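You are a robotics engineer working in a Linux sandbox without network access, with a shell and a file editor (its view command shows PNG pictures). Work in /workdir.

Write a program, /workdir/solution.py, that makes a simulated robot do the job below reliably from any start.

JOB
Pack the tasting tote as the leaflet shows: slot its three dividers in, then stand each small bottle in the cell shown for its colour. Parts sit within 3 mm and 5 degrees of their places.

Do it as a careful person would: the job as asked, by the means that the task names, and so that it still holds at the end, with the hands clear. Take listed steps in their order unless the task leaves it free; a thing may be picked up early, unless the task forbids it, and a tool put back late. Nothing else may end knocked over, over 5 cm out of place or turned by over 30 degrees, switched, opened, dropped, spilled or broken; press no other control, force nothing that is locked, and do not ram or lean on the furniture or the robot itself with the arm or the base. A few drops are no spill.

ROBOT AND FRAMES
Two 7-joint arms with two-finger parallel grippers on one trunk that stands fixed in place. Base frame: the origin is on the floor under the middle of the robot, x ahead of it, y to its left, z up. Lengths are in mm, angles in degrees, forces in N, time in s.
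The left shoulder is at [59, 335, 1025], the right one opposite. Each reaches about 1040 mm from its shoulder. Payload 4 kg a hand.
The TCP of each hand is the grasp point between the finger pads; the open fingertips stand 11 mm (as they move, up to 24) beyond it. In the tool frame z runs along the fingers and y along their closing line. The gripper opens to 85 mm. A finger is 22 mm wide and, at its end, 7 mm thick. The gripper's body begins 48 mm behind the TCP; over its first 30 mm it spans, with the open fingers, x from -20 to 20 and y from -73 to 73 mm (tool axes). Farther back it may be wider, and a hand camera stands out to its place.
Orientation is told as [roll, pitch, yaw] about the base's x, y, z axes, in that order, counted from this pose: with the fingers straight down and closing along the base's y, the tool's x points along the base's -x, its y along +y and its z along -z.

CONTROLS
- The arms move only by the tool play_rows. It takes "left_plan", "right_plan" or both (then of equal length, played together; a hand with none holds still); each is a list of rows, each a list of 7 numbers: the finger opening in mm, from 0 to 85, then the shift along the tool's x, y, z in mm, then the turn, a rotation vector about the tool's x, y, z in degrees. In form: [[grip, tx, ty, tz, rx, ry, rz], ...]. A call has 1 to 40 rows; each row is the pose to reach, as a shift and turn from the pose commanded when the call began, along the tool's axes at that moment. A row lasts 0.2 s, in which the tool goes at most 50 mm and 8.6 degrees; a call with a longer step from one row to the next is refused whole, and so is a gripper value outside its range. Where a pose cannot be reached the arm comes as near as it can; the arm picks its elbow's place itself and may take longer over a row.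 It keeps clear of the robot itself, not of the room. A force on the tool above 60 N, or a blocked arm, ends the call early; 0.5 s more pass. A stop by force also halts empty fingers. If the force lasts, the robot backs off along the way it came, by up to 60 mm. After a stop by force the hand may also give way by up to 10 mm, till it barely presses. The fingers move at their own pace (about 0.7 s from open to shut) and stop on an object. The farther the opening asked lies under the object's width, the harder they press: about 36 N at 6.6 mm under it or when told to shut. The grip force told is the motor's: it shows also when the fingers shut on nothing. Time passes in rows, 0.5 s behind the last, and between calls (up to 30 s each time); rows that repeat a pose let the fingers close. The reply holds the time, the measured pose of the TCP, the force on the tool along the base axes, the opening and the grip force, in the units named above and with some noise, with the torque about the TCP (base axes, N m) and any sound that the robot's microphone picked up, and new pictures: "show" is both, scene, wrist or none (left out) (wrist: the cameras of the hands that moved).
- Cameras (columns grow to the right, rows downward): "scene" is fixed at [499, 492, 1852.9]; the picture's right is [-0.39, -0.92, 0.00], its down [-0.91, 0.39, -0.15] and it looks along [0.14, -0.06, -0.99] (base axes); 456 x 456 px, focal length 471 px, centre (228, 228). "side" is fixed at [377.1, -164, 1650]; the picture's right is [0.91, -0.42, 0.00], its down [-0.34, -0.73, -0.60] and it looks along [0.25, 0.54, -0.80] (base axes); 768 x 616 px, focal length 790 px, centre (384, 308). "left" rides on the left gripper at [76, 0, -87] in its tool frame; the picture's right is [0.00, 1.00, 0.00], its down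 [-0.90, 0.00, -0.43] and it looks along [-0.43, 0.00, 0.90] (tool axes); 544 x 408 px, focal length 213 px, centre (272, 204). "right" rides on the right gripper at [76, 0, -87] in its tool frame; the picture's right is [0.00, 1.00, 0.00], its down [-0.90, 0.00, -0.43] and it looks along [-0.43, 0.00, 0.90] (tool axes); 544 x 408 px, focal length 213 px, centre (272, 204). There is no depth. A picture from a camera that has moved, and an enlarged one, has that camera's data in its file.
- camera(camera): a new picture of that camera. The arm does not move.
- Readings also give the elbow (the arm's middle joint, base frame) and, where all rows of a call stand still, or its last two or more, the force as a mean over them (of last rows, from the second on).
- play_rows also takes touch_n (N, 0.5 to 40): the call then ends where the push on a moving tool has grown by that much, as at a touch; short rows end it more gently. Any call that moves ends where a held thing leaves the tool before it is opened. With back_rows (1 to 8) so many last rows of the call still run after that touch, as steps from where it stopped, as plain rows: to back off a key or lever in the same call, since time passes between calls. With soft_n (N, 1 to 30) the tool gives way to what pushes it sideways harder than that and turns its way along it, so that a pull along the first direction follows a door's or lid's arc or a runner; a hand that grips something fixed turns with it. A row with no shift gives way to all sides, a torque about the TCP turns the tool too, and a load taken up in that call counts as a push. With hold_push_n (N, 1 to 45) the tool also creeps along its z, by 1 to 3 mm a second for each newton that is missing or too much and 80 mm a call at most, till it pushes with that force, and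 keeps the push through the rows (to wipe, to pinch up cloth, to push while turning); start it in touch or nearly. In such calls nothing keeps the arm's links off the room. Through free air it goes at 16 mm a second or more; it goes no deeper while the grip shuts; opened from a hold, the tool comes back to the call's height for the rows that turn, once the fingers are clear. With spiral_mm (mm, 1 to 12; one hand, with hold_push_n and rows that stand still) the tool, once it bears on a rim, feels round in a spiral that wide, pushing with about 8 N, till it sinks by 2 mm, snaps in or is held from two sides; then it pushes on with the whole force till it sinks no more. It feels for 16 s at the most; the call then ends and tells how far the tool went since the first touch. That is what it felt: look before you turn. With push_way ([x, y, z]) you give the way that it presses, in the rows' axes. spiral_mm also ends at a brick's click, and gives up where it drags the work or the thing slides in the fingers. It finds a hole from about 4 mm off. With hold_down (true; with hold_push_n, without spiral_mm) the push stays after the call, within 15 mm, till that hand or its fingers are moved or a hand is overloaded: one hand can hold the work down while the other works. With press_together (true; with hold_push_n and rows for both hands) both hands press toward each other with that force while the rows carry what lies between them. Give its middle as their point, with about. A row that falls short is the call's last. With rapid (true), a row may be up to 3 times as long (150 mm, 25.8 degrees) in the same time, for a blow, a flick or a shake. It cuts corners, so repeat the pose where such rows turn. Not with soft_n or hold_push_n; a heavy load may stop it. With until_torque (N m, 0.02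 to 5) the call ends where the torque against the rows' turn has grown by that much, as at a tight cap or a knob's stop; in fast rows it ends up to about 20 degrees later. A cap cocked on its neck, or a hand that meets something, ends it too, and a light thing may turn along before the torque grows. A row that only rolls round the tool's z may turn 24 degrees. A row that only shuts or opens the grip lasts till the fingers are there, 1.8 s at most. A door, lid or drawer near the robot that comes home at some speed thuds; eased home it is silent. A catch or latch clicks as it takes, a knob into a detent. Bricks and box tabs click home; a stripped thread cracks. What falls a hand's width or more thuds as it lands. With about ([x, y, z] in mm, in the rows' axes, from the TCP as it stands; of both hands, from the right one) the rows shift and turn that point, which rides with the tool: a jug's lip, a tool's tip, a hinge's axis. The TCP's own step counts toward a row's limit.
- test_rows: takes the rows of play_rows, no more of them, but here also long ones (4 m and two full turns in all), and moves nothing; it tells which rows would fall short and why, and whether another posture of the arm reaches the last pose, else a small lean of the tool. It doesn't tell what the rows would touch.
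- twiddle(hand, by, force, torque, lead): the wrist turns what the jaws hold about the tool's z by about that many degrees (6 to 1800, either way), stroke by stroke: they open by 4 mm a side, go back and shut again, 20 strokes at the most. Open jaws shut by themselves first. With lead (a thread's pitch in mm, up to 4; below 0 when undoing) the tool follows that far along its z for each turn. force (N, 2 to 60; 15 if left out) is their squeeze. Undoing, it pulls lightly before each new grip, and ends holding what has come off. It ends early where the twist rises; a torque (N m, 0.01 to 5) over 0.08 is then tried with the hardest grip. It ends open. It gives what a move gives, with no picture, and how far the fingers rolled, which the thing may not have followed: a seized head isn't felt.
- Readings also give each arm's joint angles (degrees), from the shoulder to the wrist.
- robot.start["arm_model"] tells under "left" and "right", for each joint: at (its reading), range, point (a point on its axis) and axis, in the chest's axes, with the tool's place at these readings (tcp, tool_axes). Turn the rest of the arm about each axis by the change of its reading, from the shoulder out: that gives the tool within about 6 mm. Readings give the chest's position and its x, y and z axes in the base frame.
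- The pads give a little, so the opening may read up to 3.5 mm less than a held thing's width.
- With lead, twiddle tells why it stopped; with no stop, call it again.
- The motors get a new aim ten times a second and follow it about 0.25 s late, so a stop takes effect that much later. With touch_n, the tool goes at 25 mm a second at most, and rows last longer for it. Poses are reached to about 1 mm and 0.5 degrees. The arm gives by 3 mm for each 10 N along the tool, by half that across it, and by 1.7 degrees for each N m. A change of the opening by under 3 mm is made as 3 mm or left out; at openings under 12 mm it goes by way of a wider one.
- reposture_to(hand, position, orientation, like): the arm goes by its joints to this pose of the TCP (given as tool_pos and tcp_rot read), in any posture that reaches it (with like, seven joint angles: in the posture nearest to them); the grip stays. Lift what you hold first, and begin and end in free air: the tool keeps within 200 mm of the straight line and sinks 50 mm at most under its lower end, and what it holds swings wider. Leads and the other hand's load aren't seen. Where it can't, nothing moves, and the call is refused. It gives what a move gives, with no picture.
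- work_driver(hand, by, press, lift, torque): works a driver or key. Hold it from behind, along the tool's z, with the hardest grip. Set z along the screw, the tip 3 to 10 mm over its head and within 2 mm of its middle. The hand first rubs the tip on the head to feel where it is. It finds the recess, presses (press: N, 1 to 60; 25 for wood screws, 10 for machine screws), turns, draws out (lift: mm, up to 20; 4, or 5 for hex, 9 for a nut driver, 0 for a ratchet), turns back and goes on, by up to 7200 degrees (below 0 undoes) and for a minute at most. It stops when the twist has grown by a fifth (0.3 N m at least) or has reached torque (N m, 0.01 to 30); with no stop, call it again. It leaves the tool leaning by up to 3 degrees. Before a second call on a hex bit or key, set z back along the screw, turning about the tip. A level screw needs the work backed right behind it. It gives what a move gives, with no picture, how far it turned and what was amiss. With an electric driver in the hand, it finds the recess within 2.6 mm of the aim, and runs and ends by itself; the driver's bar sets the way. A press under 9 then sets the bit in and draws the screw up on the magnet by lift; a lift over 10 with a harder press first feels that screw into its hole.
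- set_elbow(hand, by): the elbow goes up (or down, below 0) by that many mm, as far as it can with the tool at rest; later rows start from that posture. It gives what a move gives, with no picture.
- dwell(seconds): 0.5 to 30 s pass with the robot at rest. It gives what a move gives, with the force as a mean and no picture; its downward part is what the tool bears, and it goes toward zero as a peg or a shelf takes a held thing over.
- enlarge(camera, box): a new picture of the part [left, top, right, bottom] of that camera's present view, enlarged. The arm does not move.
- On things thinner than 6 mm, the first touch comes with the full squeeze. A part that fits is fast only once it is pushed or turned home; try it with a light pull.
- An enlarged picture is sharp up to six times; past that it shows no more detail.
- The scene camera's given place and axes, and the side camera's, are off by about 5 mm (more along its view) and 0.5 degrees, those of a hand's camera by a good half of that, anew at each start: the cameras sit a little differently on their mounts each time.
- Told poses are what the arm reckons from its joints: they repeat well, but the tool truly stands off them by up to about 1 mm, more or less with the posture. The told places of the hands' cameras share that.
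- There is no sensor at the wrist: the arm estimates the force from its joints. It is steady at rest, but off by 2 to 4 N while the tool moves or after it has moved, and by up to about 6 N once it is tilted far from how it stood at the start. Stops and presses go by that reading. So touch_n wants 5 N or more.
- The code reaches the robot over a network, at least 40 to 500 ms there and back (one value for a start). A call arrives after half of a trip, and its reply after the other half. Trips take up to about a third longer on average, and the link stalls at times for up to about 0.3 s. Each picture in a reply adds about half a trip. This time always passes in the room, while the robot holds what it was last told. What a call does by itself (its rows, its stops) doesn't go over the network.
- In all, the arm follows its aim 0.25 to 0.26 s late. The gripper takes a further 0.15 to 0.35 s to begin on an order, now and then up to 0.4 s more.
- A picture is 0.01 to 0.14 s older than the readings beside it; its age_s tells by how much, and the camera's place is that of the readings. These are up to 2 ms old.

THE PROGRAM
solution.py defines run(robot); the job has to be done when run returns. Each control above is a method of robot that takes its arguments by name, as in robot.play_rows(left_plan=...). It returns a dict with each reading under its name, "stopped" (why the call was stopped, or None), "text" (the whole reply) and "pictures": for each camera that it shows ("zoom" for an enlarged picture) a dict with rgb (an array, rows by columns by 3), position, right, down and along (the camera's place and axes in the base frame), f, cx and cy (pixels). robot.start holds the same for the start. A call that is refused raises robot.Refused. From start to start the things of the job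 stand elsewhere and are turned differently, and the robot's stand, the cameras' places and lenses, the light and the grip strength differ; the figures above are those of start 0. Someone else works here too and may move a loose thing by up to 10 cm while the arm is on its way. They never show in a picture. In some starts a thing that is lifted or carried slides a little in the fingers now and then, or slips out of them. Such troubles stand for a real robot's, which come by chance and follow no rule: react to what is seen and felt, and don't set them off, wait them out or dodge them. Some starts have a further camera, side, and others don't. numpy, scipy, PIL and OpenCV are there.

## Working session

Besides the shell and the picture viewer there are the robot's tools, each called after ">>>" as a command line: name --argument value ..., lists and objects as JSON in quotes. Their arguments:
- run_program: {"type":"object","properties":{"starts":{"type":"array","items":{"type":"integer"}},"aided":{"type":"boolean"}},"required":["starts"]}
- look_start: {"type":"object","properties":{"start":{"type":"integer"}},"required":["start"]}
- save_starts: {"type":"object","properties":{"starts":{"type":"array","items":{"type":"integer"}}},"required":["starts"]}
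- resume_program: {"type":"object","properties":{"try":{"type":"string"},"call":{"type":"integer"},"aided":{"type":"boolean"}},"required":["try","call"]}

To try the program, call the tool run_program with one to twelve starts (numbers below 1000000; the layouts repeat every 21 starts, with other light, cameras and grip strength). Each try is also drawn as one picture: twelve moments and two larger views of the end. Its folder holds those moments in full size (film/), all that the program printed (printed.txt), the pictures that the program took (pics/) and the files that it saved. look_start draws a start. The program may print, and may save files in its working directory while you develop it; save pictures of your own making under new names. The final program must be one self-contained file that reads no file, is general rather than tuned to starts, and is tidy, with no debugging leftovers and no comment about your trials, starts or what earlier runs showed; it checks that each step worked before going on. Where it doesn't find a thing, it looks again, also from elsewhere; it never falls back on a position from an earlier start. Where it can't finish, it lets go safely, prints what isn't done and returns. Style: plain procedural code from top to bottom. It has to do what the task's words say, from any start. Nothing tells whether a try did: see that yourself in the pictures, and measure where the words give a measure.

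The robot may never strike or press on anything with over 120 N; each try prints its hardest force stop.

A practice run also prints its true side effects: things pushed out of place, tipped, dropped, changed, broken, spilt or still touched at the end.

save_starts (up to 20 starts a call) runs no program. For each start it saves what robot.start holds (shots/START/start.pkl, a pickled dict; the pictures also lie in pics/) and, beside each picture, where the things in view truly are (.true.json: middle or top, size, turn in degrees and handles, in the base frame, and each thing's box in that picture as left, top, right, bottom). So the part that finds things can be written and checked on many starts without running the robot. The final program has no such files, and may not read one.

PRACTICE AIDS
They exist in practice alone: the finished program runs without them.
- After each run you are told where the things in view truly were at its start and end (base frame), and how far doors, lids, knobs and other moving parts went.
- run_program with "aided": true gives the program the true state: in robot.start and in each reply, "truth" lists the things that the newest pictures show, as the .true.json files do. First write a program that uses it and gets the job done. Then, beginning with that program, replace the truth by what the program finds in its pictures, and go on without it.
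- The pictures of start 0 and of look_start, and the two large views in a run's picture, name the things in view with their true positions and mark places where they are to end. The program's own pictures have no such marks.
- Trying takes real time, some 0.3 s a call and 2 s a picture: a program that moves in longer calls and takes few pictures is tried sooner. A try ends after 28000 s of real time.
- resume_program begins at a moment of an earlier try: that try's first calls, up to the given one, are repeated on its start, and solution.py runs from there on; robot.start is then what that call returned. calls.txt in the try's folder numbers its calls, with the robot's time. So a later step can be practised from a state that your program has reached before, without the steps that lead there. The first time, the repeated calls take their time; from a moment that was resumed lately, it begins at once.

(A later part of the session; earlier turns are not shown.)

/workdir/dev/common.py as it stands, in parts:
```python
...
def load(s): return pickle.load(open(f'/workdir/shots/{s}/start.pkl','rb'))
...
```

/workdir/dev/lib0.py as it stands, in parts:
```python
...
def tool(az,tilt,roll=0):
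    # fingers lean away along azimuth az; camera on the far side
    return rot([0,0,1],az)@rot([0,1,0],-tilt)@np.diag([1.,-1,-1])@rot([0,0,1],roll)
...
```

>>> run_program --starts '[2,3,4,5,6,7,8,9]' --aided true

```text
start 2: the program ran to its end; ended at 343 s after 208 calls; force stops 0; side effects: none; picture: runs/009_start2/film.png
truly, at the start (base frame, mm): tasting tote middle [713.0, 376.0, 784.0], turned 132.0 degrees; short divider middle [621.0, 608.0, 798.0], turned 8.0 degrees; short divider middle [627.0, 564.0, 798.0], turned 8.0 degrees; long divider middle [615.0, 653.0, 809.0], turned 8.0 degrees; small elderberry bottle middle [611.0, 183.0, 832.0], turned 94.0 degrees; small gooseberry bottle middle [769.0, 177.0, 832.0], turned -131.0 degrees; small raspberry bottle middle [641.0, 45.0, 832.0], turned 55.0 degrees; small dandelion bottle middle [797.0, -12.0, 832.0], turned 47.0 degrees; small blueberry bottle middle [526.0, 410.0, 832.0], turned 109.0 degrees; small rosehip bottle middle [522.0, -76.0, 832.0], turned -62.0 degrees; divider stand middle [622.0, 607.0, 754.0], turned -82.0 degrees
truly, at the end (base frame, mm): tasting tote middle [707.0, 376.0, 784.0], turned 132.0 degrees; short divider middle [726.0, 355.0, 798.0], turned 42.0 degrees; short divider middle [598.0, 471.0, 742.0], turned 42.0 degrees; long divider middle [707.0, 377.0, 809.0], turned -48.0 degrees; small elderberry bottle middle [724.0, 315.0, 840.0], turned 107.0 degrees; small gooseberry bottle middle [686.0, 355.0, 840.0], turned -117.0 degrees; small raspberry bottle middle [648.0, 399.0, 840.0], turned 88.0 degrees; small dandelion bottle middle [767.0, 353.0, 840.0], turned 119.0 degrees; small blueberry bottle middle [729.0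, 395.0, 840.0], turned 150.0 degrees; small rosehip bottle middle [690.0, 437.0, 840.0], turned 4.0 degrees; divider stand middle [621.0, 608.0, 754.0], turned -83.0 degrees
e tool changed by as much as was asked; the commanded pose now lies on the row's line, as far along as the tool got gap 6.6
    in 74 off [-0.2 -0.6 -6.6] tilt 0 w 3.8 F [-0.1, 0.4, 2.1]
    spiral time: 125.7
left_tool_pos: [706.9, 376.5, 868.7]
left_tcp_rot: [-0.2, 10.8, 131.8]
left_contact_force: [-0.3, -2.7, 8.6]
left_mean force: [-0.44, 0.4, 8.85]
left_moment: [-0.3, -0.24, -0.17]
left_grip_width: 3.8
left_grip_force: 19.6
left_joint angles: [-28.0, 59.3, -49.6, 61.0, 36.1, 67.0, 34.9]
left_elbow: [374.0, 505.1, 1244.1]
right_tool_pos: [539.9, -350.4, 1300.2]
right_tcp_rot: [-0.5, 75.0, -110.4]
right_contact_force: [2.1, 1.6, 0.2]
right_mean force: [2.1, 2.01, 1.09]
right_moment: [-0.06, 0.01, 0.4]
right_grip_width: 85.0
right_grip_force: 0.1
right_joint angles: [-32.6, 23.8, 9.8, 7
    spiral 76 off [-0.4 -0.3 -4.5] tilt 0 w 3.8 F [-0.3, -2.7, 8.6]
    insert stopped in row 3 (left hand): the force on the tool changed by as much as was asked; the commanded pose now lies on the row's line, as far along as the tool got gap 4.3
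    in 77 off [-0.5 -0.2 -4.3] tilt 0 w 3.8 F [-2.0, 0.6, 1.0]
    packed 80 off [4.8 3.3 0. ] tilt 0 w 16.1 F [-1.0, 1.0, 2.1]
small elderberry bottle 131.9
  MOVED tote [712.62842759 375.6654347 ] [706.62842759 375.6654347 ] {'name': 'tasting tote', 'centre': [707.0, 376.0, 784.0], 'size': [211.0, 131.0, 88.0], 'yaw': 132.0, 'tilt': 0, 'foot_top_z': [740.0, 828.0]} 82
    insert None gap 0.1
    in 98 off [0.3 0.8 0.4] tilt 0 w 25.5 F [-0.1, 0.4, 3.9]
    packed 101 off [ 0.3 -0.8 -0.5] tilt 0 w 38.1 F [-0.5, 0.2, 1.9]
small gooseberry bottle 164.8
    insert None gap -0.2
    in 119 off [-0.2 -0.5 -0.3] tilt 0 w 25.9 F [0.2, 0.5, 3.4]
    packed 122 off [-1.6  0.7 -0.5] tilt 0 w 38.5 F [-0.4, 0.9, 2.5]
small raspberry bottle 197.7
    insert None gap -0.6
    in 140 off [ 0.8 -0.9  1.1] tilt 0 w 25.5 F [-0.6, 0.4, 4.0]
    packed 143 off [-0.4 -0.5 -0.5] tilt 0 w 38.1 F [-0.8, 0.7, 1.8]
small dandelion bottle 232.6
    insert None gap -0.1
    in 161 off [0.5 0.6 0.6] tilt 0 w 25.2 F [-0.3, -0.1, 4.0]
    packed 164 off [-0.2 -1.2 -0.5] tilt 0 w 38.5 F [-1.2, 0.6, 1.3]
small blueberry bottle 270.5
    insert None gap 0.3
    in 182 off [0.5 0.2 0.2] tilt 0 w 25.5 F [0.4, 0.8, 4.8]
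    packed 185 off [-0.6 -1.1 -0.5] tilt 0 w 38.1 F [-0.8, 1.0, 1.6]
small rosehip bottle 304.8
    insert None gap 0.2
    in 203 off [0.5 0.1 0.3] tilt 0 w 25.5 F [-1.9, 0.5, 4.7]
    packed 206 off [-0.3 -0.2 -0.5] tilt 0 w 38.5 F [0.3, 0.6, 1.3]

start 3: the program ran to its end; ended at 391 s after 212 calls; force stops 0; side effects: none; picture: runs/009_start3/film.png
truly, at the start (base frame, mm): tasting tote middle [750.0, 389.0, 784.0], turned 121.0 degrees; short divider middle [668.0, 629.0, 798.0], turned 18.0 degrees; short divider middle [682.0, 586.0, 798.0], turned 18.0 degrees; long divider middle [653.0, 672.0, 809.0], turned 18.0 degrees; small elderberry bottle middle [582.0, -93.0, 832.0], turned 77.0 degrees; small gooseberry bottle middle [748.0, 127.0, 832.0], turned 122.0 degrees; small raspberry bottle middle [571.0, 67.0, 832.0], turned 10.0 degrees; small dandelion bottle middle [570.0, 295.0, 832.0], turned 94.0 degrees; small blueberry bottle middle [539.0, 487.0, 832.0], turned 101.0 degrees; small rosehip bottle middle [732.0, -72.0, 832.0], turned -163.0 degrees
truly, at the end (base frame, mm): tasting tote middle [750.0, 390.0, 784.0], turned 121.0 degrees; short divider middle [735.0, 415.0, 798.0], turned 31.0 degrees; short divider middle [764.0, 366.0, 798.0], turned 31.0 degrees; long divider middle [750.0, 390.0, 809.0], turned -59.0 degrees; small elderberry bottle middle [755.0, 327.0, 840.0], turned 113.0 degrees; small gooseberry bottle middle [725.0, 375.0, 840.0], turned 142.0 degrees; small raspberry bottle middle [694.0, 424.0, 840.0], turned 50.0 degrees; small dandelion bottle middle [804.0, 355.0, 840.0], turned 145.0 degrees; small blueberry bottle middle [775.0, 405.0, 840.0], turned 119.0 degrees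; small rosehip bottle middle [745.0, 453.0, 840.0], turned -107.0 degrees; divider stand middle [667.0, 630.0, 754.0], turned -72.0 degrees
short divider None
    station 31 off [-0.1  0.2 -4.1] tilt 1 w 4.0 F [0.9, 0.5, -0.3]
    hover 35 off [ 0.2  0.2 -4.6] tilt 1 w 4.0 F [0.7, -0.6, 1.5]
  SLID
    insert None gap -0.1
    in 39 off [-0.2  0.9  0.1] tilt 0 w 4.0 F [0.0, 0.2, 4.6]
    packed 42 off [-0.1 -0.7  0. ] tilt 0 w 16.0 F [0.6, 1.1, 0.9]
short divider 73.4
    station 52 off [ 0.2  1.  -4. ] tilt 1 w 4.0 F [-0.3, 0.7, -0.4]
    hover 56 off [  0.6   0.7 -10.1] tilt 1 w 4.0 F [0.2, 0.2, 1.6]
  SLID
    insert None gap -0.4
    in 60 off [0.2 0.6 0.4] tilt 0 w 4.0 F [-0.5, 0.3, 5.2]
    packed 63 off [-0.5 -0.7  0. ] tilt 0 w 16.0 F [0.7, 0.1, 1.3]
long divider 113.4
    insert None gap -0.0
    in 81 off [-0.1  0.3  0. ] tilt 0 w 4.0 F [0.3, 1.2, 2.7]
    packed 84 off [ 0.  -0.5  0. ] tilt 0 w 16.0 F [0.9, 1.0, -0.4]
small elderberry bottle 153.2
    insert None gap 0.3
    in 102 off [0.2 0.9 0.2] tilt 0 w 25.6 F [-0.4, 1.0, 3.9]
    packed 105 off [ 0.4 -0.8 -0.5] tilt 0 w 38.0 F [0.0, 1.9, -0.2]
small gooseberry bottle 193.7
    insert None gap -0.4
    in 123 off [-0.6  0.4  0.9] tilt 0 w 25.6 F [0.3, -0.9, 3.9]
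    packed 126 off [ 0.   0.2 -0.5] tilt 0 w 38.0 F [0.1, 0.9, 1.2]
small raspberry bottle 233.3
    insert None gap -0.0
    in 144 off [-0.8  0.4 -0.5] tilt 0 w 25.2 F [0.1, 0.9, 3.7]
    packed 147 off [ 1.   1.5 -0.5] tilt 0 w 37.6 F [0.4, 0.7, 1.3]
small dandelion bottle 273.0
    insert None gap -0.3
    in 165 off [ 0.2 -0.2  0.8] tilt 0 w 25.6 F [0.6, -0.1, 4.1]
    packed 168 off [-0.8 -0.3 -0.5] tilt 0 w 38.0 F [1.1, -0.1, 1.2]
small blueberry bottle 310.6
    lifted 177 off [0.7 1.6 0.6] tilt 0 w 25.6 F [0.5, 2.5, -2.4]
    insert None gap 0.1
    in 186 off [0.4 0.8 0.4] tilt 0 w 25.6 F [-0.1, 0.8, 3.9]
    packed 189 off [-0.  -1.2 -0.5] tilt 0 w 38.0 F [1.0, 0.8, 0.8]
small rosehip bottle 347.4
    insert None gap -0.1
    in 207 off [-0.  -0.2  0.6] tilt 0 w 25.2 F [-0.1, -0.8, 4.0]
    packed 210 off [-0.4 -0.2 -0.5] tilt 0 w 37.6 F [-0.3, 0.0, 0.8]

start 4: the program ran to its end; ended at 367 s after 212 calls; force stops 0; side effects: none; picture: runs/009_start4/film.png
truly, at the start (base frame, mm): tasting tote middle [697.0, 366.0, 784.0], turned -93.0 degrees; short divider middle [674.0, 633.0, 798.0], turned 22.0 degrees; short divider middle [691.0, 591.0, 798.0], turned 22.0 degrees; long divider middle [657.0, 675.0, 809.0], turned 22.0 degrees; small elderberry bottle middle [564.0, 382.0, 832.0], turned -145.0 degrees; small gooseberry bottle middle [774.0, 167.0, 832.0], turned -39.0 degrees; small raspberry bottle middle [539.0, 64.0, 832.0], turned -125.0 degrees; small dandelion bottle middle [551.0, 155.0, 832.0], turned -53.0 degrees; small blueberry bottle middle [730.0, 55.0, 832.0], turned -26.0 degrees; small rosehip bottle middle [642.0, 105.0, 832.0], turned -57.0 degrees; divider stand middle [674.0, 631.0, 754.0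], turned -68.0 degrees
truly, at the end (base frame, mm): tasting tote middle [697.0, 366.0, 784.0], turned -93.0 degrees; short divider middle [697.0, 338.0, 798.0], turned -3.0 degrees; short divider middle [699.0, 395.0, 798.0], turned -3.0 degrees; long divider middle [698.0, 366.0, 809.0], turned 87.0 degrees; small elderberry bottle middle [730.0, 423.0, 840.0], turned -113.0 degrees; small gooseberry bottle middle [727.0, 363.0, 840.0], turned -23.0 degrees; small raspberry bottle middle [725.0, 307.0, 840.0], turned -113.0 degrees; small dandelion bottle middle [672.0, 424.0, 840.0], turned -9.0 degrees; small blueberry bottle middle [669.0, 367.0, 840.0], turned 0.0 degrees; small rosehip bottle middle [666.0, 310.0, 840.0], turned -37.0 degrees; divider stand middle [674.0, 631.0, 754.0], turned -68.0 degrees
short divider None
    insert None gap -0.1
    in 39 off [ 0.2 -0.2  0.1] tilt 0 w 4.0 F [-1.2, -0.7, 3.9]
    packed 42 off [ 0.  -0.4  0. ] tilt 0 w 16.0 F [0.0, -0.3, -1.1]
short divider 68.5
    insert None gap 0.0
    in 60 off [-0.6 -0.4 -0. ] tilt 0 w 4.0 F [-1.2, -0.4, 3.1]
    packed 63 off [ 0.  -0.5  0. ] tilt 0 w 16.0 F [-0.4, 0.9, -1.5]
long divider 104.8
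    insert None gap -0.1
    in 81 off [-0.6 -0.3  0.1] tilt 0 w 4.0 F [-1.4, -0.7, 5.2]
    packed 84 off [-0.1  0.5  0. ] tilt 0 w 16.0 F [-1.8, -0.5, -1.1]
small elderberry bottle 143.2
    insert None gap 0.0
    in 102 off [-0.3  0.5  0.5] tilt 0 w 26.0 F [-1.4, 1.7, 0.3]
    packed 105 off [-1.6  1.  -0.5] tilt 0 w 38.4 F [-1.8, -1.1, -1.4]
small gooseberry bottle 179.8
    insert None gap -0.1
    in 123 off [0.1 0.3 0.6] tilt 0 w 26.0 F [-0.4, 1.3, 1.3]
    packed 126 off [ 1.4  1.1 -0.5] tilt 0 w 38.4 F [0.2, 0.7, -0.6]
small raspberry bottle 218.1
    insert None gap 0.1
    in 144 off [0.5 0.1 0.4] tilt 1 w 25.6 F [0.2, 0.7, 1.5]
    packed 147 off [ 0.5  2.  -0.5] tilt 0 w 38.0 F [-1.4, 0.0, -2.1]
small dandelion bottle 254.8
    insert None gap -0.1
    in 165 off [-0.6 -0.  -0.4] tilt 0 w 25.3 F [-1.0, 0.8, 1.0]
    packed 168 off [ 0.4 -0.  -0.5] tilt 0 w 37.6 F [-0.9, -0.5, -0.8]
small blueberry bottle 290.1
    insert None gap 0.0
    in 186 off [-0.4  0.1  0.5] tilt 0 w 26.0 F [-0.5, 1.0, 2.0]
    packed 189 off [ 0.5 -0.  -0.5] tilt 0 w 38.4 F [-0.8, 0.2, -1.3]
small rosehip bottle 328.8
    insert None gap 0.2
    in 207 off [-0.1 -0.  -0.7] tilt 0 w 26.0 F [-1.4, -0.1, 2.2]
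    packed 210 off [ 0.5 -0.  -0.5] tilt 0 w 38.4 F [-0.2, 1.7, -1.3]

start 5: the program ran to its end; ended at 371 s after 211 calls; force stops 0; side effects: none; picture: runs/009_start5/film.png
truly, at the start (base frame, mm): tasting tote middle [711.0, 296.0, 784.0], turned 115.0 degrees; short divider middle [649.0, 529.0, 798.0], turned 3.0 degrees; short divider middle [651.0, 484.0, 798.0], turned 3.0 degrees; long divider middle [647.0, 574.0, 809.0], turned 3.0 degrees; small elderberry bottle middle [655.0, 51.0, 832.0], turned 14.0 degrees; small gooseberry bottle middle [759.0, -44.0, 832.0], turned -57.0 degrees; small raspberry bottle middle [807.0, 98.0, 832.0], turned -115.0 degrees; small dandelion bottle middle [652.0, -94.0, 832.0], turned 158.0 degrees; small blueberry bottle middle [577.0, 87.0, 832.0], turned 178.0 degrees; small rosehip bottle middle [548.0, 263.0, 832.0], turned 6.0 degrees; divider stand middle [649.0, 527.0, 754.0], turned -87.0 degrees
truly, at the end (base frame, mm): tasting tote middle [710.0, 296.0, 784.0], turned 115.0 degrees; short divider middle [698.0, 322.0, 798.0], turned 25.0 degrees; short divider middle [722.0, 270.0, 798.0], turned 25.0 degrees; long divider middle [709.0, 296.0, 809.0], turned -65.0 degrees; small elderberry bottle middle [708.0, 234.0, 840.0], turned 36.0 degrees; small gooseberry bottle middle [684.0, 286.0, 840.0], turned -61.0 degrees; small raspberry bottle middle [660.0, 335.0, 840.0], turned -128.0 degrees; small dandelion bottle middle [760.0, 256.0, 840.0], turned -157.0 degrees; small blueberry bottle middle [735.0, 308.0, 840.0], turned -144.0 degrees; small rosehip bottle middle [711.0, 360.0, 840.0], turned 47.0 degrees; divider stand middle [649.0, 527.0, 754.0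], turned -87.0 degrees
short divider None
    lifted 29 off [ 0.1 -0.4 -6.3] tilt 1 w 3.9 F [-0.5, -1.8, 1.3]
    station 30 off [ 0.2  0.  -6.8] tilt 1 w 3.9 F [0.7, -1.2, 0.5]
    hover 34 off [-0.1 -0.1 -6.3] tilt 1 w 3.9 F [1.5, -1.7, 0.7]
  SLID
    insert None gap 0.4
    in 38 off [ 0.3  0.1 -0.4] tilt 0 w 3.9 F [-1.3, -2.7, 6.3]
    packed 41 off [-0.4  0.1  0. ] tilt 0 w 15.9 F [-0.2, -2.8, 1.1]
short divider 66.9
    insert None gap 0.2
    in 59 off [ 0.2 -0.2 -0.2] tilt 0 w 3.9 F [-2.2, -0.6, 6.5]
    packed 62 off [-0.6 -0.1  0. ] tilt 0 w 15.9 F [-2.0, -0.5, 1.4]
long divider 103.4
    insert None gap -0.1
    in 80 off [-0.6 -1.3  0.1] tilt 0 w 3.9 F [1.7, 0.7, 6.2]
    packed 83 off [0.8 1.3 0. ] tilt 0 w 15.9 F [0.9, -1.0, -0.6]
small elderberry bottle 140.1
    lifted 92 off [  0.8   1.  -19.6] tilt 0 w 25.2 F [-0.3, -0.9, -4.4]
    station 93 off [  0.3   0.4 -20.1] tilt 0 w 25.2 F [1.0, -2.4, -2.3]
    hover 97 off [  1.1   0.6 -20.4] tilt 0 w 25.2 F [-2.2, -0.1, -3.6]
  SLID
    insert None gap -0.4
    in 101 off [-1.3  0.4  0.9] tilt 0 w 25.2 F [2.5, 0.0, 2.3]
    packed 104 off [ 1.7 -1.  -0.5] tilt 0 w 37.5 F [-0.8, -1.2, 3.0]
small gooseberry bottle 178.8
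    insert stopped in row 28 (left hand): the force on the tool changed by as much as was asked; the commanded pose now lies on the row's line, as far along as the tool got gap 0.5
    in 122 off [-0.5  0.1 -0. ] tilt 0 w 25.5 F [0.6, -1.5, 1.8]
    packed 125 off [ 1.9 -1.2 -0.5] tilt 0 w 38.1 F [-0.5, -1.2, 1.6]
small raspberry bottle 217.9
    insert None gap 0.0
    in 143 off [ 0.5 -0.5  0.5] tilt 0 w 25.5 F [-1.0, -0.1, 5.3]
    packed 146 off [-0.5 -0.2 -0.5] tilt 0 w 38.1 F [0.8, -0.9, 2.6]
small dandelion bottle 255.5
    insert None gap -0.2
    in 164 off [0.2 0.1 0.7] tilt 0 w 25.2 F [0.6, -1.5, 4.4]
    packed 167 off [-0.4 -0.4 -0.5] tilt 0 w 37.5 F [0.5, -2.9, 0.3]
small blueberry bottle 295.6
    insert None gap 0.3
    in 185 off [0.  0.2 0.2] tilt 0 w 25.5 F [-1.9, -0.6, 3.7]
    packed 188 off [ 0.3  0.3 -0.5] tilt 0 w 38.1 F [-0.9, 0.2, 1.2]
small rosehip bottle 332.6
    lifted 197 off [-0.6 -0.4 -5.8] tilt 1 w 25.2 F [1.8, 1.7, -3.6]
    station 198 off [-0.5 -0.6 -6.6] tilt 1 w 25.2 F [1.6, -1.2, -1.9]
    hover 202 off [-0.5 -0.5 -6.6] tilt 1 w 25.2 F [-0.2, -0.2, -3.4]
  SLID
    insert None gap -0.4
    in 206 off [ 0.2 -0.7  0.9] tilt 0 w 25.2 F [-0.8, 0.8, 4.5]
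    packed 209 off [ 0.6  0.  -0.5] tilt 0 w 37.5 F [1.3, -2.2, 1.1]

start 6: the program ran to its end; ended at 375 s after 211 calls; force stops 0; side effects: none; picture: runs/009_start6/film.png
truly, at the start (base frame, mm): tasting tote middle [708.0, 373.0, 784.0], turned -103.0 degrees; short divider middle [671.0, 634.0, 798.0], turned 0.0 degrees; short divider middle [671.0, 589.0, 798.0], turned 0.0 degrees; long divider middle [670.0, 679.0, 809.0], turned 0.0 degrees; small elderberry bottle middle [555.0, 410.0, 832.0], turned -78.0 degrees; small gooseberry bottle middle [735.0, 168.0, 832.0], turned 111.0 degrees; small raspberry bottle middle [530.0, -2.0, 832.0], turned -98.0 degrees; small dandelion bottle middle [702.0, -62.0, 832.0], turned 159.0 degrees; small blueberry bottle middle [630.0, 154.0, 832.0], turned 133.0 degrees; small rosehip bottle middle [790.0, 32.0, 832.0], turned 0.0 degrees
truly, at the end (base frame, mm): tasting tote middle [708.0, 373.0, 784.0], turned -103.0 degrees; short divider middle [702.0, 345.0, 798.0], turned -13.0 degrees; short divider middle [715.0, 400.0, 798.0], turned -13.0 degrees; long divider middle [708.0, 372.0, 809.0], turned 77.0 degrees; small elderberry bottle middle [749.0, 422.0, 840.0], turned -49.0 degrees; small gooseberry bottle middle [736.0, 366.0, 840.0], turned 128.0 degrees; small raspberry bottle middle [722.0, 311.0, 840.0], turned -65.0 degrees; small dandelion bottle middle [694.0, 434.0, 840.0], turned -175.0 degrees; small blueberry bottle middle [681.0, 379.0, 840.0], turned 154.0 degrees; small rosehip bottle middle [668.0, 324.0, 840.0], turned 52.0 degrees; divider stand middle [671.0, 632.0, 754.0], turned -90.0 degrees
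short divider None
    insert None gap 0.1
    in 38 off [ 0.1 -0.6 -0.1] tilt 0 w 4.0 F [-2.3, 1.4, 5.8]
    packed 41 off [ 0.2 -0.6  0. ] tilt 0 w 16.1 F [-0.7, 0.8, -0.3]
short divider 66.7
    insert None gap 0.1
    in 59 off [-0.9 -0.4 -0.1] tilt 0 w 4.0 F [-1.6, 1.6, 3.8]
    packed 62 off [-1.  -0.4  0. ] tilt 0 w 16.1 F [-0.1, 1.1, -0.2]
long divider 103.1
    insert None gap -0.9
    in 80 off [-0.7 -0.2  0.9] tilt 0 w 4.0 F [-0.2, 3.1, 2.9]
    packed 83 off [ 1.  -0.3  0. ] tilt 0 w 16.1 F [0.2, 2.6, 0.7]
small elderberry bottle 141.6
    insert None gap -0.1
    in 101 off [-0.2 -0.5  0.6] tilt 0 w 25.9 F [-0.1, 3.2, 2.2]
    packed 104 off [ 0.  -0.1 -0.5] tilt 0 w 38.4 F [0.4, 2.4, -0.3]
small gooseberry bottle 178.5
    insert None gap -0.0
    in 122 off [ 0.6 -0.   0.5] tilt 0 w 25.9 F [-1.1, 2.0, 4.3]
    packed 125 off [ 0.5 -0.1 -0.5] tilt 0 w 38.4 F [-0.2, 1.9, -1.1]
small raspberry bottle 216.9
    insert None gap 0.5
    in 143 off [-0.8 -0.2 -0. ] tilt 0 w 25.9 F [0.7, 3.8, 3.2]
    packed 146 off [ 0.3 -1.4 -0.5] tilt 0 w 38.4 F [-1.0, 2.0, -0.6]
small dandelion bottle 255.2
    insert None gap 0.0
    in 164 off [ 0.2 -1.   0.5] tilt 0 w 25.2 F [0.8, 3.0, 3.6]
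    packed 167 off [ 0.7  0.6 -0.5] tilt 0 w 37.6 F [-0.3, 1.8, -0.3]
small blueberry bottle 294.2
    insert None gap 0.1
    in 185 off [-0.2  0.2  0.4] tilt 0 w 25.9 F [1.1, 2.2, 3.5]
    packed 188 off [ 0.2  0.3 -0.5] tilt 0 w 38.4 F [0.0, 3.3, -0.5]
small rosehip bottle 332.5
    insert None gap -0.7
    in 206 off [0.3 0.4 1.2] tilt 0 w 25.6 F [1.8, 4.9, 3.6]
    packed 209 off [-0.3  0.  -0.5] tilt 0 w 37.9 F [0.4, 3.0, -0.5]

start 7: the program ran to its end; ended at 443 s after 228 calls; force stops 0; side effects: none; picture: runs/009_start7/film.png
truly, at the start (base frame, mm): tasting tote middle [646.0, 403.0, 784.0], turned -140.0 degrees; short divider middle [684.0, 633.0, 798.0], turned -11.0 degrees; short divider middle [675.0, 589.0, 798.0], turned -11.0 degrees; long divider middle [693.0, 677.0, 809.0], turned -11.0 degrees; small elderberry bottle middle [751.0, 234.0, 832.0], turned 49.0 degrees; small gooseberry bottle middle [695.0, 136.0, 832.0], turned 61.0 degrees; small raspberry bottle middle [603.0, 60.0, 832.0], turned 136.0 degrees; small dandelion bottle middle [628.0, -106.0, 832.0], turned 6.0 degrees; small blueberry bottle middle [556.0, 203.0, 832.0], turned 131.0 degrees; small rosehip bottle middle [775.0, 67.0, 832.0], turned -1.0 degrees; divider stand middle [684.0, 631.0, 754.0], turned -101.0 degrees
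truly, at the end (base frame, mm): tasting tote middle [646.0, 403.0, 784.0], turned -140.0 degrees; short divider middle [625.0, 384.0, 798.0], turned -50.0 degrees; short divider middle [668.0, 421.0, 798.0], turned -50.0 degrees; long divider middle [646.0, 403.0, 809.0], turned 40.0 degrees; small elderberry bottle middle [709.0, 418.0, 840.0], turned 61.0 degrees; small gooseberry bottle middle [664.0, 382.0, 840.0], turned 82.0 degrees; small raspberry bottle middle [622.0, 345.0, 840.0], turned 164.0 degrees; small dandelion bottle middle [672.0, 462.0, 840.0], turned 55.0 degrees; small blueberry bottle middle [629.0, 424.0, 840.0], turned -175.0 degrees; small rosehip bottle middle [583.0, 388.0, 840.0], turned 52.0 degrees; divider stand middle [683.0, 629.0, 754.0], turned -101.0 degrees
long divider', 'centre': [691.0, 674.0, 809.0], 'size': [176.0, 4.0, 122.0], 'yaw': -11.0, 'tilt': 2, 'foot_top_z': [748.0, 870.0]} 76
    insert None gap 0.4
    in 94 off [ 0.6  0.5 -0.4] tilt 0 w 4.0 F [-0.9, -0.8, 6.0]
    packed 97 off [-0.8  0.1  0. ] tilt 0 w 16.1 F [0.0, -0.3, -1.4]
small elderberry bottle 175.3
    insert None gap 1.0
    in 115 off [-0.1  0.2 -0.5] tilt 0 w 25.7 F [0.1, 1.3, 3.8]
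    packed 118 off [-0.9  0.  -0.5] tilt 0 w 38.1 F [1.7, 0.0, -1.0]
small gooseberry bottle 215.3
    insert None gap 0.0
    in 136 off [-0.6  1.1  0.5] tilt 0 w 25.1 F [-0.4, -0.4, 3.5]
    packed 139 off [-0.3 -1.3 -0.5] tilt 0 w 37.5 F [0.8, 0.5, 0.1]
small raspberry bottle 256.4
    insert None gap 0.2
    in 157 off [-0.1  0.9  0.3] tilt 0 w 25.1 F [0.6, 0.3, 4.0]
    packed 160 off [-1.3  0.  -0.5] tilt 0 w 37.5 F [-0.6, 0.0, -2.5]
small dandelion bottle 296.8
    insert None gap -0.5
    in 178 off [-0.1  0.2 -0. ] tilt 0 w 25.1 F [1.0, 0.5, 4.2]
    packed 181 off [-0.8 -0.5 -0.5] tilt 0 w 37.5 F [0.1, -0.2, 0.5]
small blueberry bottle 339.1
    insert None gap 0.0
    in 199 off [-0.2  0.  -0.5] tilt 0 w 26.0 F [0.6, -1.3, 3.6]
    packed 202 off [-0.5  1.  -0.5] tilt 0 w 38.4 F [0.6, 0.9, -0.8]
small rosehip bottle 378.3
    insert stopped in row 28 (left hand): the force on the tool changed by as much as was asked; the commanded pose now lies on the row's line, as far along as the tool got gap 5.4
    in 220 off [ 0.4 -0.6 -4.9] tilt 0 w 25.1 F [-0.5, 0.3, -2.6]
    spiral time: 431.9
left_tool_pos: [584.5, 393.5, 928.4]
left_tcp_rot: [1.1, 29.5, -143.7]
left_contact_force: [-0.7, -6.9, 4.8]
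left_mean force: [-0.04, 0.15, 4.29]
left_moment: [-0.54, -0.13, 0.07]
left_grip_width: 25.1
left_grip_force: 31.0
left_joint angles: [14.0, 23.6, 14.8, 109.6, 26.0, 25.3, -59.1]
left_elbow: [226.0, 293.9, 1410.1]
right_tool_pos: [540.2, -350.4, 1299.6]
right_tcp_rot: [-0.3, 75.0, -110.3]
right_contact_force: [-4.8, 0.3, -0.1]
right_mean force: [-4.84, 0.1, 0.34]
right_moment: [0.05, -0.21, -0.62]
right_grip_width: 85.2
right_grip_force: 0.0
right_joint angles: [-34.9, 23.8,
    spiral 222 off [-2.  -0.3 -5.2] tilt 3 w 25.1 F [-0.7, -6.9, 4.8]
    insert stopped in row 3 (left hand): the force on the tool changed by as much as was asked; the commanded pose now lies on the row's line, as far along as the tool got gap 5.7
    in 223 off [-2.3 -0.2 -5.2] tilt 3 w 25.1 F [-0.9, -1.7, -1.0]
    packed 226 off [ 0.9 -1.  -0.5] tilt 0 w 37.5 F [0.1, 0.0, -0.4]

start 8: the program ran to its end; ended at 338 s after 212 calls; force stops 0; side effects: none; picture: runs/009_start8/film.png
truly, at the start (base frame, mm): tasting tote middle [716.0, 271.0, 784.0], turned -177.0 degrees; short divider middle [619.0, 507.0, 798.0], turned -27.0 degrees; short divider middle [598.0, 467.0, 798.0], turned -27.0 degrees; long divider middle [639.0, 547.0, 809.0], turned -27.0 degrees; small elderberry bottle middle [757.0, 144.0, 832.0], turned -161.0 degrees; small gooseberry bottle middle [623.0, -37.0, 832.0], turned -1.0 degrees; small raspberry bottle middle [623.0, 120.0, 832.0], turned -145.0 degrees; small dandelion bottle middle [535.0, -7.0, 832.0], turned 151.0 degrees; small blueberry bottle middle [562.0, 300.0, 832.0], turned -165.0 degrees; small rosehip bottle middle [707.0, 25.0, 832.0], turned 35.0 degrees; divider stand middle [618.0, 505.0, 754.0], turned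 -117.0 degrees
truly, at the end (base frame, mm): tasting tote middle [716.0, 271.0, 784.0], turned -177.0 degrees; short divider middle [688.0, 269.0, 798.0], turned -87.0 degrees; short divider middle [745.0, 272.0, 798.0], turned -87.0 degrees; long divider middle [716.0, 271.0, 809.0], turned 3.0 degrees; small elderberry bottle middle [775.0, 244.0, 840.0], turned -153.0 degrees; small gooseberry bottle middle [717.0, 242.0, 840.0], turned 28.0 degrees; small raspberry bottle middle [661.0, 239.0, 840.0], turned -133.0 degrees; small dandelion bottle middle [772.0, 302.0, 840.0], turned -170.0 degrees; small blueberry bottle middle [714.0, 299.0, 840.0], turned -134.0 degrees; small rosehip bottle middle [657.0, 296.0, 840.0], turned 61.0 degrees; divider stand middle [618.0, 506.0, 754.0], turned -117.0 degrees
short divider None
    insert None gap -0.2
    in 39 off [-0.4 -0.1  0.2] tilt 0 w 4.1 F [-0.2, 0.0, 4.5]
    packed 42 off [-1.   0.6  0. ] tilt 0 w 16.0 F [3.0, 0.4, 0.3]
short divider 67.8
    insert None gap 0.3
    in 60 off [ 0.1 -0.4 -0.3] tilt 0 w 4.1 F [-0.2, -0.6, 5.0]
    packed 63 off [0.  0.4 0. ] tilt 0 w 16.0 F [0.9, -0.5, 0.1]
long divider 103.5
    station 73 off [ 0.1  0.1 -5.6] tilt 1 w 4.1 F [0.9, -1.8, -0.5]
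    hover 77 off [ 0.2 -0.6 -5.4] tilt 1 w 4.1 F [-0.2, -1.1, 0.0]
  SLID
    insert None gap 0.4
    in 81 off [-0.2  0.  -0.4] tilt 0 w 4.1 F [2.8, -0.7, 4.2]
    packed 84 off [ 0.  -0.5  0. ] tilt 0 w 16.0 F [0.9, -0.3, 1.1]
small elderberry bottle 136.8
    insert None gap 0.1
    in 102 off [0.5 0.2 0.4] tilt 0 w 26.0 F [1.9, -1.0, 1.6]
    packed 105 off [-0.5  1.1 -0.5] tilt 0 w 38.1 F [0.5, -1.4, 0.4]
small gooseberry bottle 171.6
    insert None gap 0.6
    in 123 off [-0.8  0.3 -0.1] tilt 0 w 25.7 F [-0.4, 2.0, 3.1]
    packed 126 off [ 0.5  0.  -0.5] tilt 0 w 38.1 F [2.2, 0.1, -0.4]
small raspberry bottle 205.6
    insert None gap 0.0
    in 144 off [-0.6  0.1 -0.5] tilt 0 w 26.0 F [1.9, -0.2, 2.2]
    packed 147 off [-0.4  0.1 -0.5] tilt 0 w 38.1 F [1.9, -0.4, -1.1]
small dandelion bottle 237.7
    insert stopped in row 28 (left hand): the force on the tool changed by as much as was asked; the commanded pose now lies on the row's line, as far along as the tool got gap 0.2
    in 165 off [ 0.1 -0.3 -0.7] tilt 0 w 25.2 F [1.0, 0.6, -0.1]
    packed 168 off [-0.5 -0.  -0.5] tilt 0 w 37.6 F [2.8, 0.1, -0.2]
small blueberry bottle 271.4
    insert stopped in row 28 (left hand): the force on the tool changed by as much as was asked; the commanded pose now lies on the row's line, as far along as the tool got gap -0.0
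    in 186 off [ 0.3 -0.   0.5] tilt 0 w 25.7 F [1.6, 1.7, -0.3]
    packed 189 off [ 0.5 -0.1 -0.5] tilt 0 w 38.1 F [2.5, -1.0, 0.7]
small rosehip bottle 303.8
    insert stopped in row 28 (left hand): the force on the tool changed by as much as was asked; the commanded pose now lies on the row's line, as far along as the tool got gap 1.0
    in 207 off [-0.9 -0.3 -1.5] tilt 0 w 26.0 F [1.4, -0.7, -1.1]
    packed 210 off [ 0.6 -0.1 -0.5] tilt 0 w 38.1 F [0.3, -0.3, 0.7]

start 9: the program ran to its end; ended at 351 s after 211 calls; force stops 0; side effects: none; picture: runs/009_start9/film.png
truly, at the start (base frame, mm): tasting tote middle [715.0, 484.0, 784.0], turned 66.0 degrees; short divider middle [611.0, 710.0, 798.0], turned 23.0 degrees; short divider middle [629.0, 669.0, 798.0], turned 23.0 degrees; long divider middle [593.0, 752.0, 809.0], turned 23.0 degrees; small elderberry bottle middle [753.0, 257.0, 832.0], turned -16.0 degrees; small gooseberry bottle middle [642.0, 121.0, 832.0], turned -42.0 degrees; small raspberry bottle middle [552.0, 402.0, 832.0], turned -162.0 degrees; small dandelion bottle middle [589.0, -17.0, 832.0], turned 13.0 degrees; small blueberry bottle middle [520.0, 501.0, 832.0], turned 127.0 degrees; small rosehip bottle middle [599.0, 220.0, 832.0], turned -130.0 degrees; divider stand middle [612.0, 709.0, 754.0], turned -67.0 degrees
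truly, at the end (base frame, mm): tasting tote middle [715.0, 484.0, 784.0], turned 66.0 degrees; short divider middle [703.0, 458.0, 798.0], turned -24.0 degrees; short divider middle [726.0, 510.0, 798.0], turned -24.0 degrees; long divider middle [714.0, 484.0, 809.0], turned 66.0 degrees; small elderberry bottle middle [666.0, 445.0, 840.0], turned 1.0 degrees; small gooseberry bottle middle [690.0, 496.0, 840.0], turned -7.0 degrees; small raspberry bottle middle [714.0, 549.0, 840.0], turned -121.0 degrees; small dandelion bottle middle [719.0, 421.0, 840.0], turned 39.0 degrees; small blueberry bottle middle [741.0, 473.0, 840.0], turned 133.0 degrees; small rosehip bottle middle [765.0, 525.0, 840.0], turned -103.0 degrees; divider stand middle [611.0, 709.0, 754.0], turned -67.0 degrees
short divider None
    insert None gap -0.1
    in 38 off [-0.1 -0.5  0.1] tilt 0 w 4.1 F [0.6, 2.6, 4.4]
    packed 41 off [0.  0.3 0. ] tilt 0 w 15.9 F [1.9, 1.1, 0.7]
short divider 62.6
    insert None gap -0.3
    in 59 off [-0.2  0.7  0.3] tilt 0 w 4.1 F [1.5, 2.5, 4.7]
    packed 62 off [ 0.3 -0.8  0. ] tilt 0 w 15.9 F [1.8, 1.6, -0.3]
long divider 96.7
    insert None gap 0.2
    in 80 off [-0.5  0.3 -0.2] tilt 0 w 4.1 F [0.6, 1.9, 4.9]
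    packed 83 off [-0.4  0.4  0. ] tilt 0 w 15.9 F [0.0, 1.1, 1.6]
small raspberry bottle 133.3
    hover 97 off [ 1.7  0.1 -0. ] tilt 1 w 25.5 F [1.8, 2.1, -5.1]
    aligned 100 off [1.6 0.3 0.1] tilt 1 w 25.5 F [1.8, 2.0, -5.3]
    insert stopped in row 28 (left hand): the force on the tool changed by as much as was asked; the commanded pose now lies on the row's line, as far along as the tool got gap 0.5
    in 101 off [ 1.1 -0.5 -0. ] tilt 1 w 25.5 F [3.5, 0.4, -1.1]
    packed 104 off [ 2.  -1.6 -0.5] tilt 0 w 38.5 F [1.9, 0.0, -1.9]
small gooseberry bottle 168.1
    insert None gap -0.3
    in 122 off [-0.8  0.7  0.8] tilt 0 w 25.5 F [2.8, -0.1, 0.7]
    packed 125 off [ 0.8 -1.3 -0.5] tilt 0 w 38.5 F [1.4, 1.5, -0.8]
small elderberry bottle 205.0
    insert None gap 0.4
    in 143 off [-0.5 -0.5  0.1] tilt 1 w 25.5 F [2.2, 2.4, 1.7]
    packed 146 off [ 1.4 -0.1 -0.5] tilt 0 w 38.5 F [2.2, -0.1, -1.0]
small rosehip bottle 240.3
    insert None gap 0.2
    in 164 off [0.1 0.5 0.3] tilt 0 w 25.2 F [2.6, -0.1, 3.3]
    packed 167 off [ 0.8 -1.  -0.5] tilt 0 w 38.1 F [1.2, 0.3, -0.8]
small blueberry bottle 276.1
    insert None gap -0.2
    in 185 off [-0.   0.6 -0.3] tilt 0 w 25.2 F [2.3, -0.5, 1.1]
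    packed 188 off [ 0.5 -0.2 -0.5] tilt 0 w 38.1 F [1.8, 0.3, -1.0]
small dandelion bottle 310.6
    insert None gap 0.1
    in 206 off [0.8 0.  0.4] tilt 1 w 25.2 F [3.3, 1.3, 0.9]
    packed 209 off [ 1.1 -1.3 -0.5] tilt 0 w 38.1 F [0.2, 1.0, 0.1]
```

```bash
cd /workdir; head -60 runs/009_start2/printed.txt | cut -c1-420; echo ======; head -60 runs/009_start7/printed.txt | cut -c1-420
```

```text
short divider None
  STOP go stopped in row 5 (left hand): the held thing left the tool; the commanded pose is now the measured one
    station 30 off [ -37.    47.4 -249.4] tilt 82 w 0.0 F [0.2, 0.9, 2.3]
  LOST stopped in row 5 (left hand): the held thing left the tool; the commanded pose is now the measured one time: 44.1
left_tool_pos: [631.6, 414.0, 1041.8]
left_tcp_rot: [-0.5, 10.0, 172.4]
left_contact_force: [0.2, 0.9, 2.3]
left_moment: [-0.24, 0.07, -0.11]
left_grip_width: 0.0
left_grip_force: 18.6
left_joint angles: [-33.6, 38.2, -48.9, 65.6, 28.7, 77.4, -2.4]
left_elbow: [269.8, 478.1, 1358.0]
right_tool_pos: [540.1, -350.3, 1300.1]
right_tcp_rot: [-0.6, 75.0, -110.4]
right_contact_force: [2.6, 1.3, 0.7]
right_moment: [-0.1, 0.06, 0.29]
right_grip_width: 85.0
right_grip_force: 0.0
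right_joint angles: [-32.5, 23.9, 10.0, 71.7, -76.0, 109.8, 101.2]
right_elbow: [201.0, -427.1, 1409.0]
left joints allow a turn about the tool's z of: [200.0, -190.0]
chest position: [0.2, 0.0, 1024.6]
chest axes:
  LOST truth [{'name': 'short divider', 'centre': [621.0, 609.0, 798.0], 'size': [119.0, 4.0, 100.0], 'yaw': 8.0, 'tilt': 2, 'foot_top_z': [748.0, 848.0]}, {'name': 'short divider', 'centre': [600.0, 468.0, 742.0], 'size': [119.0, 4.0, 100.0], 'yaw': 42.0, 'tilt': 90, 'foot_top_z': [740.0, 744.0]}]
  MOVED short divider [627.18092503 562.71265151] {'name': 'short divider', 'centre': [621.0, 609.0, 798.0], 'size': [119.0, 4.0, 100.0], 'yaw': 8.0, 'tilt': 2, 'foot_top_z': [748.0, 848.0]} 35
  MOVED short divider [621.18092503 607.71265151] {'name': 'short divider', 'centre': [600.0, 468.0, 742.0], 'size': [119.0, 4.0, 100.0], 'yaw': 42.0, 'tilt': 90, 'foot_top_z': [740.0, 744.0]} 47
    hover 49 off [ 0.3  0.5 -3.9] tilt 0 w 3.8 F [0.1, 1.3, 1.7]
  SLID
    insert None gap 0.0
    in 53 off [-0.8 -0.6 -0. ] tilt 0 w 3.8 F [-0.3, 1.7, 5.9]
    packed 56 off [-0.6 -0.2  0. ] tilt 0 w 16.1 F [-0.1, 1.8, 1.0]
short divider 80.4
long divider 80.4
    insert stopped in row 24 (left hand): the force on the tool changed by as much as was asked; the commanded pose now lies on the row's line, as far along as the tool got gap 6.6
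    in 74 off [-0.2 -0.6 -6.6] tilt 0 w 3.8 F [-0.1, 0.4, 2.1]
    spiral time: 125.7
left_tool_pos: [706.9, 376.5, 868.7]
left_tcp_rot: [-0.2, 10.8, 131.8]
left_contact_force: [-0.3, -2.7, 8.6]
left_mean force: [-0.44, 0.4, 8.85]
left_moment: [-0.3, -0.24, -0.17]
left_grip_width: 3.8
left_grip_force: 19.6
left_joint angles: [-28.0, 59.3, -49.6, 61.0, 36.1, 67.0, 34.9]
left_elbow: [374.0, 505.1, 1244.1]
right_tool_pos: [539.9, -350.4, 1300.2]
right_tcp_rot: [-0.5, 75.0, -110.4]
right_contact_force: [2.1, 1.6, 0.2]
right_mean force: [2.1, 2.01, 1.09]
right_moment: [-0.06, 0.01, 0.4]
right_grip_width: 85.0
right_grip_force: 0.1
right_joint angles: [-32.6, 23.8, 9.8, 7
    spiral 76 off [-0.4 -0.3 -4.5] tilt 0 w 3.8 F [-0.3, -2.7, 8.6]
    insert stopped in row 3 (left hand): the force on the tool changed by as much as was asked; the commanded pose now lies on the row's line, as far along as the tool got gap 4.3
    in 77 off [-0.5 -0.2 -4.3] tilt 0 w 3.8 F [-2.0, 0.6, 1.0]
    packed 80 off [4.8 3.3 0. ] tilt 0 w 16.1 F [-1.0, 1.0, 2.1]
small elderberry bottle 131.9
  MOVED tote [712.62842759 375.6654347 ] [706.62842759 375.6654347 ] {'name': 'tasting tote', 'centre': [707.0, 376.0, 784.0], 'size': [211.0, 131.0, 88.0], 'yaw': 132.0, 'tilt': 0, 'foot_top_z': [740.0, 828.0]} 82
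    insert None gap 0.1
======
short divider None
    insert stopped in row 20 (left hand): the force on the tool changed by as much as was asked; the commanded pose now lies on the row's line, as far along as the tool got gap 0.2
    in 38 off [ 0.5 -0.4 -0.2] tilt 0 w 4.0 F [0.7, -0.8, 1.3]
    packed 41 off [-0.1 -0.1  0. ] tilt 0 w 16.1 F [-0.3, -0.3, -1.0]
short divider 73.7
    lifted 50 off [ 0.8 -0.1 -4. ] tilt 1 w 4.0 F [-1.1, -1.7, -1.3]
    station 51 off [ 0.2  0.2 -4.5] tilt 1 w 4.0 F [1.3, -0.3, -0.7]
    hover 55 off [-0.  -0.7 -4.4] tilt 0 w 4.0 F [0.2, 0.1, 0.4]
  SLID
    insert None gap 0.3
    in 59 off [ 0.   0.3 -0.3] tilt 0 w 4.0 F [-1.3, -1.4, 5.0]
    packed 62 off [-0.1 -0.6  0. ] tilt 0 w 16.1 F [0.6, 0.2, 0.9]
long divider 113.3
    lifted 71 off [ -1.   -2.  -37.3] tilt 2 w 0.0 F [0.3, -0.4, -0.9]
  LOST stopped in row 1 (left hand): the held thing left the tool; the commanded pose is now the measured one time: 129.7
left_tool_pos: [692.7, 676.0, 901.0]
left_tcp_rot: [0.1, 20.0, 169.0]
left_contact_force: [0.3, -0.4, -0.9]
left_moment: [0.01, -0.07, -0.17]
left_grip_width: 0.0
left_grip_force: 23.6
left_joint angles: [-40.0, 54.8, -13.7, 50.7, -3.2, 60.9, 45.6]
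left_elbow: [318.9, 554.1, 1269.1]
right_tool_pos: [540.3, -350.2, 1299.6]
right_tcp_rot: [-0.3, 75.0, -110.3]
right_contact_force: [-4.3, 1.0, 1.3]
right_moment: [0.09, -0.03, -0.73]
right_grip_width: 85.2
right_grip_force: 0.1
right_joint angles: [-34.8, 23.8, 6.2, 71.8, -74.7, 108.5, 101.1]
right_elbow: [197.0, -432.0, 1409.0]
left joints allow a turn about the tool's z of: [150.0, -240.0]
chest position: [0.1, 0.1, 1024.8]
chest ax
  LOST truth [{'name': 'long divider', 'centre': [691.0, 674.0, 809.0], 'size': [176.0, 4.0, 122.0], 'yaw': -11.0, 'tilt': 2, 'foot_top_z': [748.0, 870.0]}]
  MOVED long divider [692.75194831 675.72388466] {'name': 'long divider', 'centre': [691.0, 674.0, 809.0], 'size': [176.0, 4.0, 122.0], 'yaw': -11.0, 'tilt': 2, 'foot_top_z': [748.0, 870.0]} 76
    insert None gap 0.4
    in 94 off [ 0.6  0.5 -0.4] tilt 0 w 4.0 F [-0.9, -0.8, 6.0]
    packed 97 off [-0.8  0.1  0. ] tilt 0 w 16.1 F [0.0, -0.3, -1.4]
small elderberry bottle 175.3
    insert None gap 1.0
    in 115 off [-0.1  0.2 -0.5] tilt 0 w 25.7 F [0.1, 1.3, 3.8]
    packed 118 off [-0.9  0.  -0.5] tilt 0 w 38.1 F [1.7, 0.0, -1.0]
small gooseberry bottle 215.3
    insert None gap 0.0
    in 136 off [-0.6  1.1  0.5] tilt 0 w 25.1 F [-0.4, -0.4, 3.5]
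    packed 139 off [-0.3 -1.3 -0.5] tilt 0 w 37.5 F [0.8, 0.5, 0.1]
small raspberry bottle 256.4
    insert None gap 0.2
    in 157 off [-0.1  0.9  0.3] tilt 0 w 25.1 F [0.6, 0.3, 4.0]
    packed 160 off [-1.3  0.  -0.5] tilt 0 w 37.5 F [-0.6, 0.0, -2.5]
small dandelion bottle 296.8
    insert None gap -0.5
    in 178 off [-0.1  0.2 -0. ] tilt 0 w 25.1 F [1.0, 0.5, 4.2]
    packed 181 off [-0.8 -0.5 -0.5] tilt 0 w 37.5 F [0.1, -0.2, 0.5]
small blueberry bottle 339.1
    insert None gap 0.0
    in 199 off [-0.2  0.  -0.5] tilt 0 w 26.0 F [0.6, -1.3, 3.6]
    packed 202 off [-0.5  1.  -0.5] tilt 0 w 38.4 F [0.6, 0.9, -0.8]
small rosehip bottle 378.3
```

```bash
cd /workdir/dev; cat > events.py <<'E'
import sys,pickle,glob,numpy as np
from scipy.spatial.transform import Rotation
for d in sorted(sum([glob.glob(f'/workdir/runs/{int(a):03d}_*') for a in sys.argv[1:]],[]),key=lambda d:int(d.split('start')[1])):
    L=pickle.load(open(d+'/rec.pkl','rb')); print(d.split('/')[-1])
    last={}; tool=None; held=None; t=0; tg=0; rel0=None
    for i,e in enumerate(L):
        r=e['r']
        if 'left_tool_pos' in r: tool=np.array(r['left_tool_pos']); wd=r['left_grip_width']; gf=r['left_grip_force']; t0=t; t=r['time']
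        T=r.get('truth',[])
        near=[x for x in T if np.linalg.norm(np.array(x['centre'][:2])-tool[:2])<35 and ('bottle' in x['name'] or x['name'].endswith('divider')) and 0<tool[2]-x['centre'][2]<130]
        grip=gf>8 and wd>2
        if grip and near:
            x=min(near,key=lambda x:np.linalg.norm(np.array(x['centre'])-tool+[0,0,60]))
            rel=tool[2]-x['centre'][2]
            if held is None: held=x['name']; tg=t; z0=tool[2]
            elif rel0 is not None and rel-rel0>2.5: print(f'   slide {held} {rel-rel0:.0f} mm, {t0-tg:.1f}..{t-tg:.1f}s after grip, call {i} lift {tool[2]-z0:.0f} gf {gf}')
            rel0=rel
        if held and not grip:
            if wd<2: print(f'   OUT {held} {t0-tg:.1f}..{t-tg:.1f}s after grip, call {i}, lift {tool[2]-z0:.0f} at {tool}', 'gf',gf,[(x['centre'],x['tilt'],x['yaw']) for x in L[min(i+4,len(L)-1)]['r'].get('truth',[]) if x['name']==held], 'sound' in r['text'] and [l for l in r['text'].split('\n') if 'sound' in l])
            held=None; rel0=None
        for x in T:
            k=x['name']
            if k=='short divider': continue
            if k in last and k!=held and np.linalg.norm(np.array(x['centre'])-last[k][0])>8 and (not last[k][2]): print('   moved',k,last[k][0],'->',x['centre'],x['yaw'],x['tilt'],'calls',last[k][1],i,'tool',tool,e['tag'][:30])
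            last[k]=(np.array(x['centre']),i,k==held)
E
python3 events.py 8 9
```

```text
008_start1
009_start2
   OUT short divider 4.1..5.7s after grip, call 29, lift 200 at [ 631.6  414.  1041.8] gf 18.6 [([621.0, 609.0, 798.0], 2, 8.0), ([600.0, 468.0, 742.0], 90, 42.0)] False
   slide short divider 4 mm, 6.2..8.6s after grip, call 47 lift 200 gf 18.8
   slide long divider 6 mm, 12.0..17.4s after grip, call 73 lift 7 gf 19.2
009_start3
   slide short divider 5 mm, 4.6..6.6s after grip, call 30 lift 200 gf 31.8
   slide short divider 4 mm, 4.4..6.7s after grip, call 51 lift 199 gf 32.3
   slide short divider 6 mm, 6.7..9.8s after grip, call 54 lift 200 gf 32.7
009_start4
009_start5
   slide short divider 6 mm, 1.9..4.4s after grip, call 28 lift 200 gf 35.4
   slide small elderberry bottle 19 mm, 0.0..1.9s after grip, call 90 lift 35 gf 38.8
   slide small rosehip bottle 6 mm, 1.9..4.5s after grip, call 196 lift 207 gf 39.1
009_start6
009_start7
   slide short divider 4 mm, 2.1..4.7s after grip, call 49 lift 199 gf 27.4
   OUT long divider 0.0..2.0s after grip, call 69, lift 36 at [693.1 676.  899.2] gf 23.6 [([691.0, 674.0, 809.0], 2, -11.0)] False
   slide small rosehip bottle 5 mm, 16.1..22.5s after grip, call 219 lift 13 gf 30.2
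009_start8
   slide long divider 6 mm, 4.2..6.3s after grip, call 72 lift 201 gf 36.9
009_start9
```

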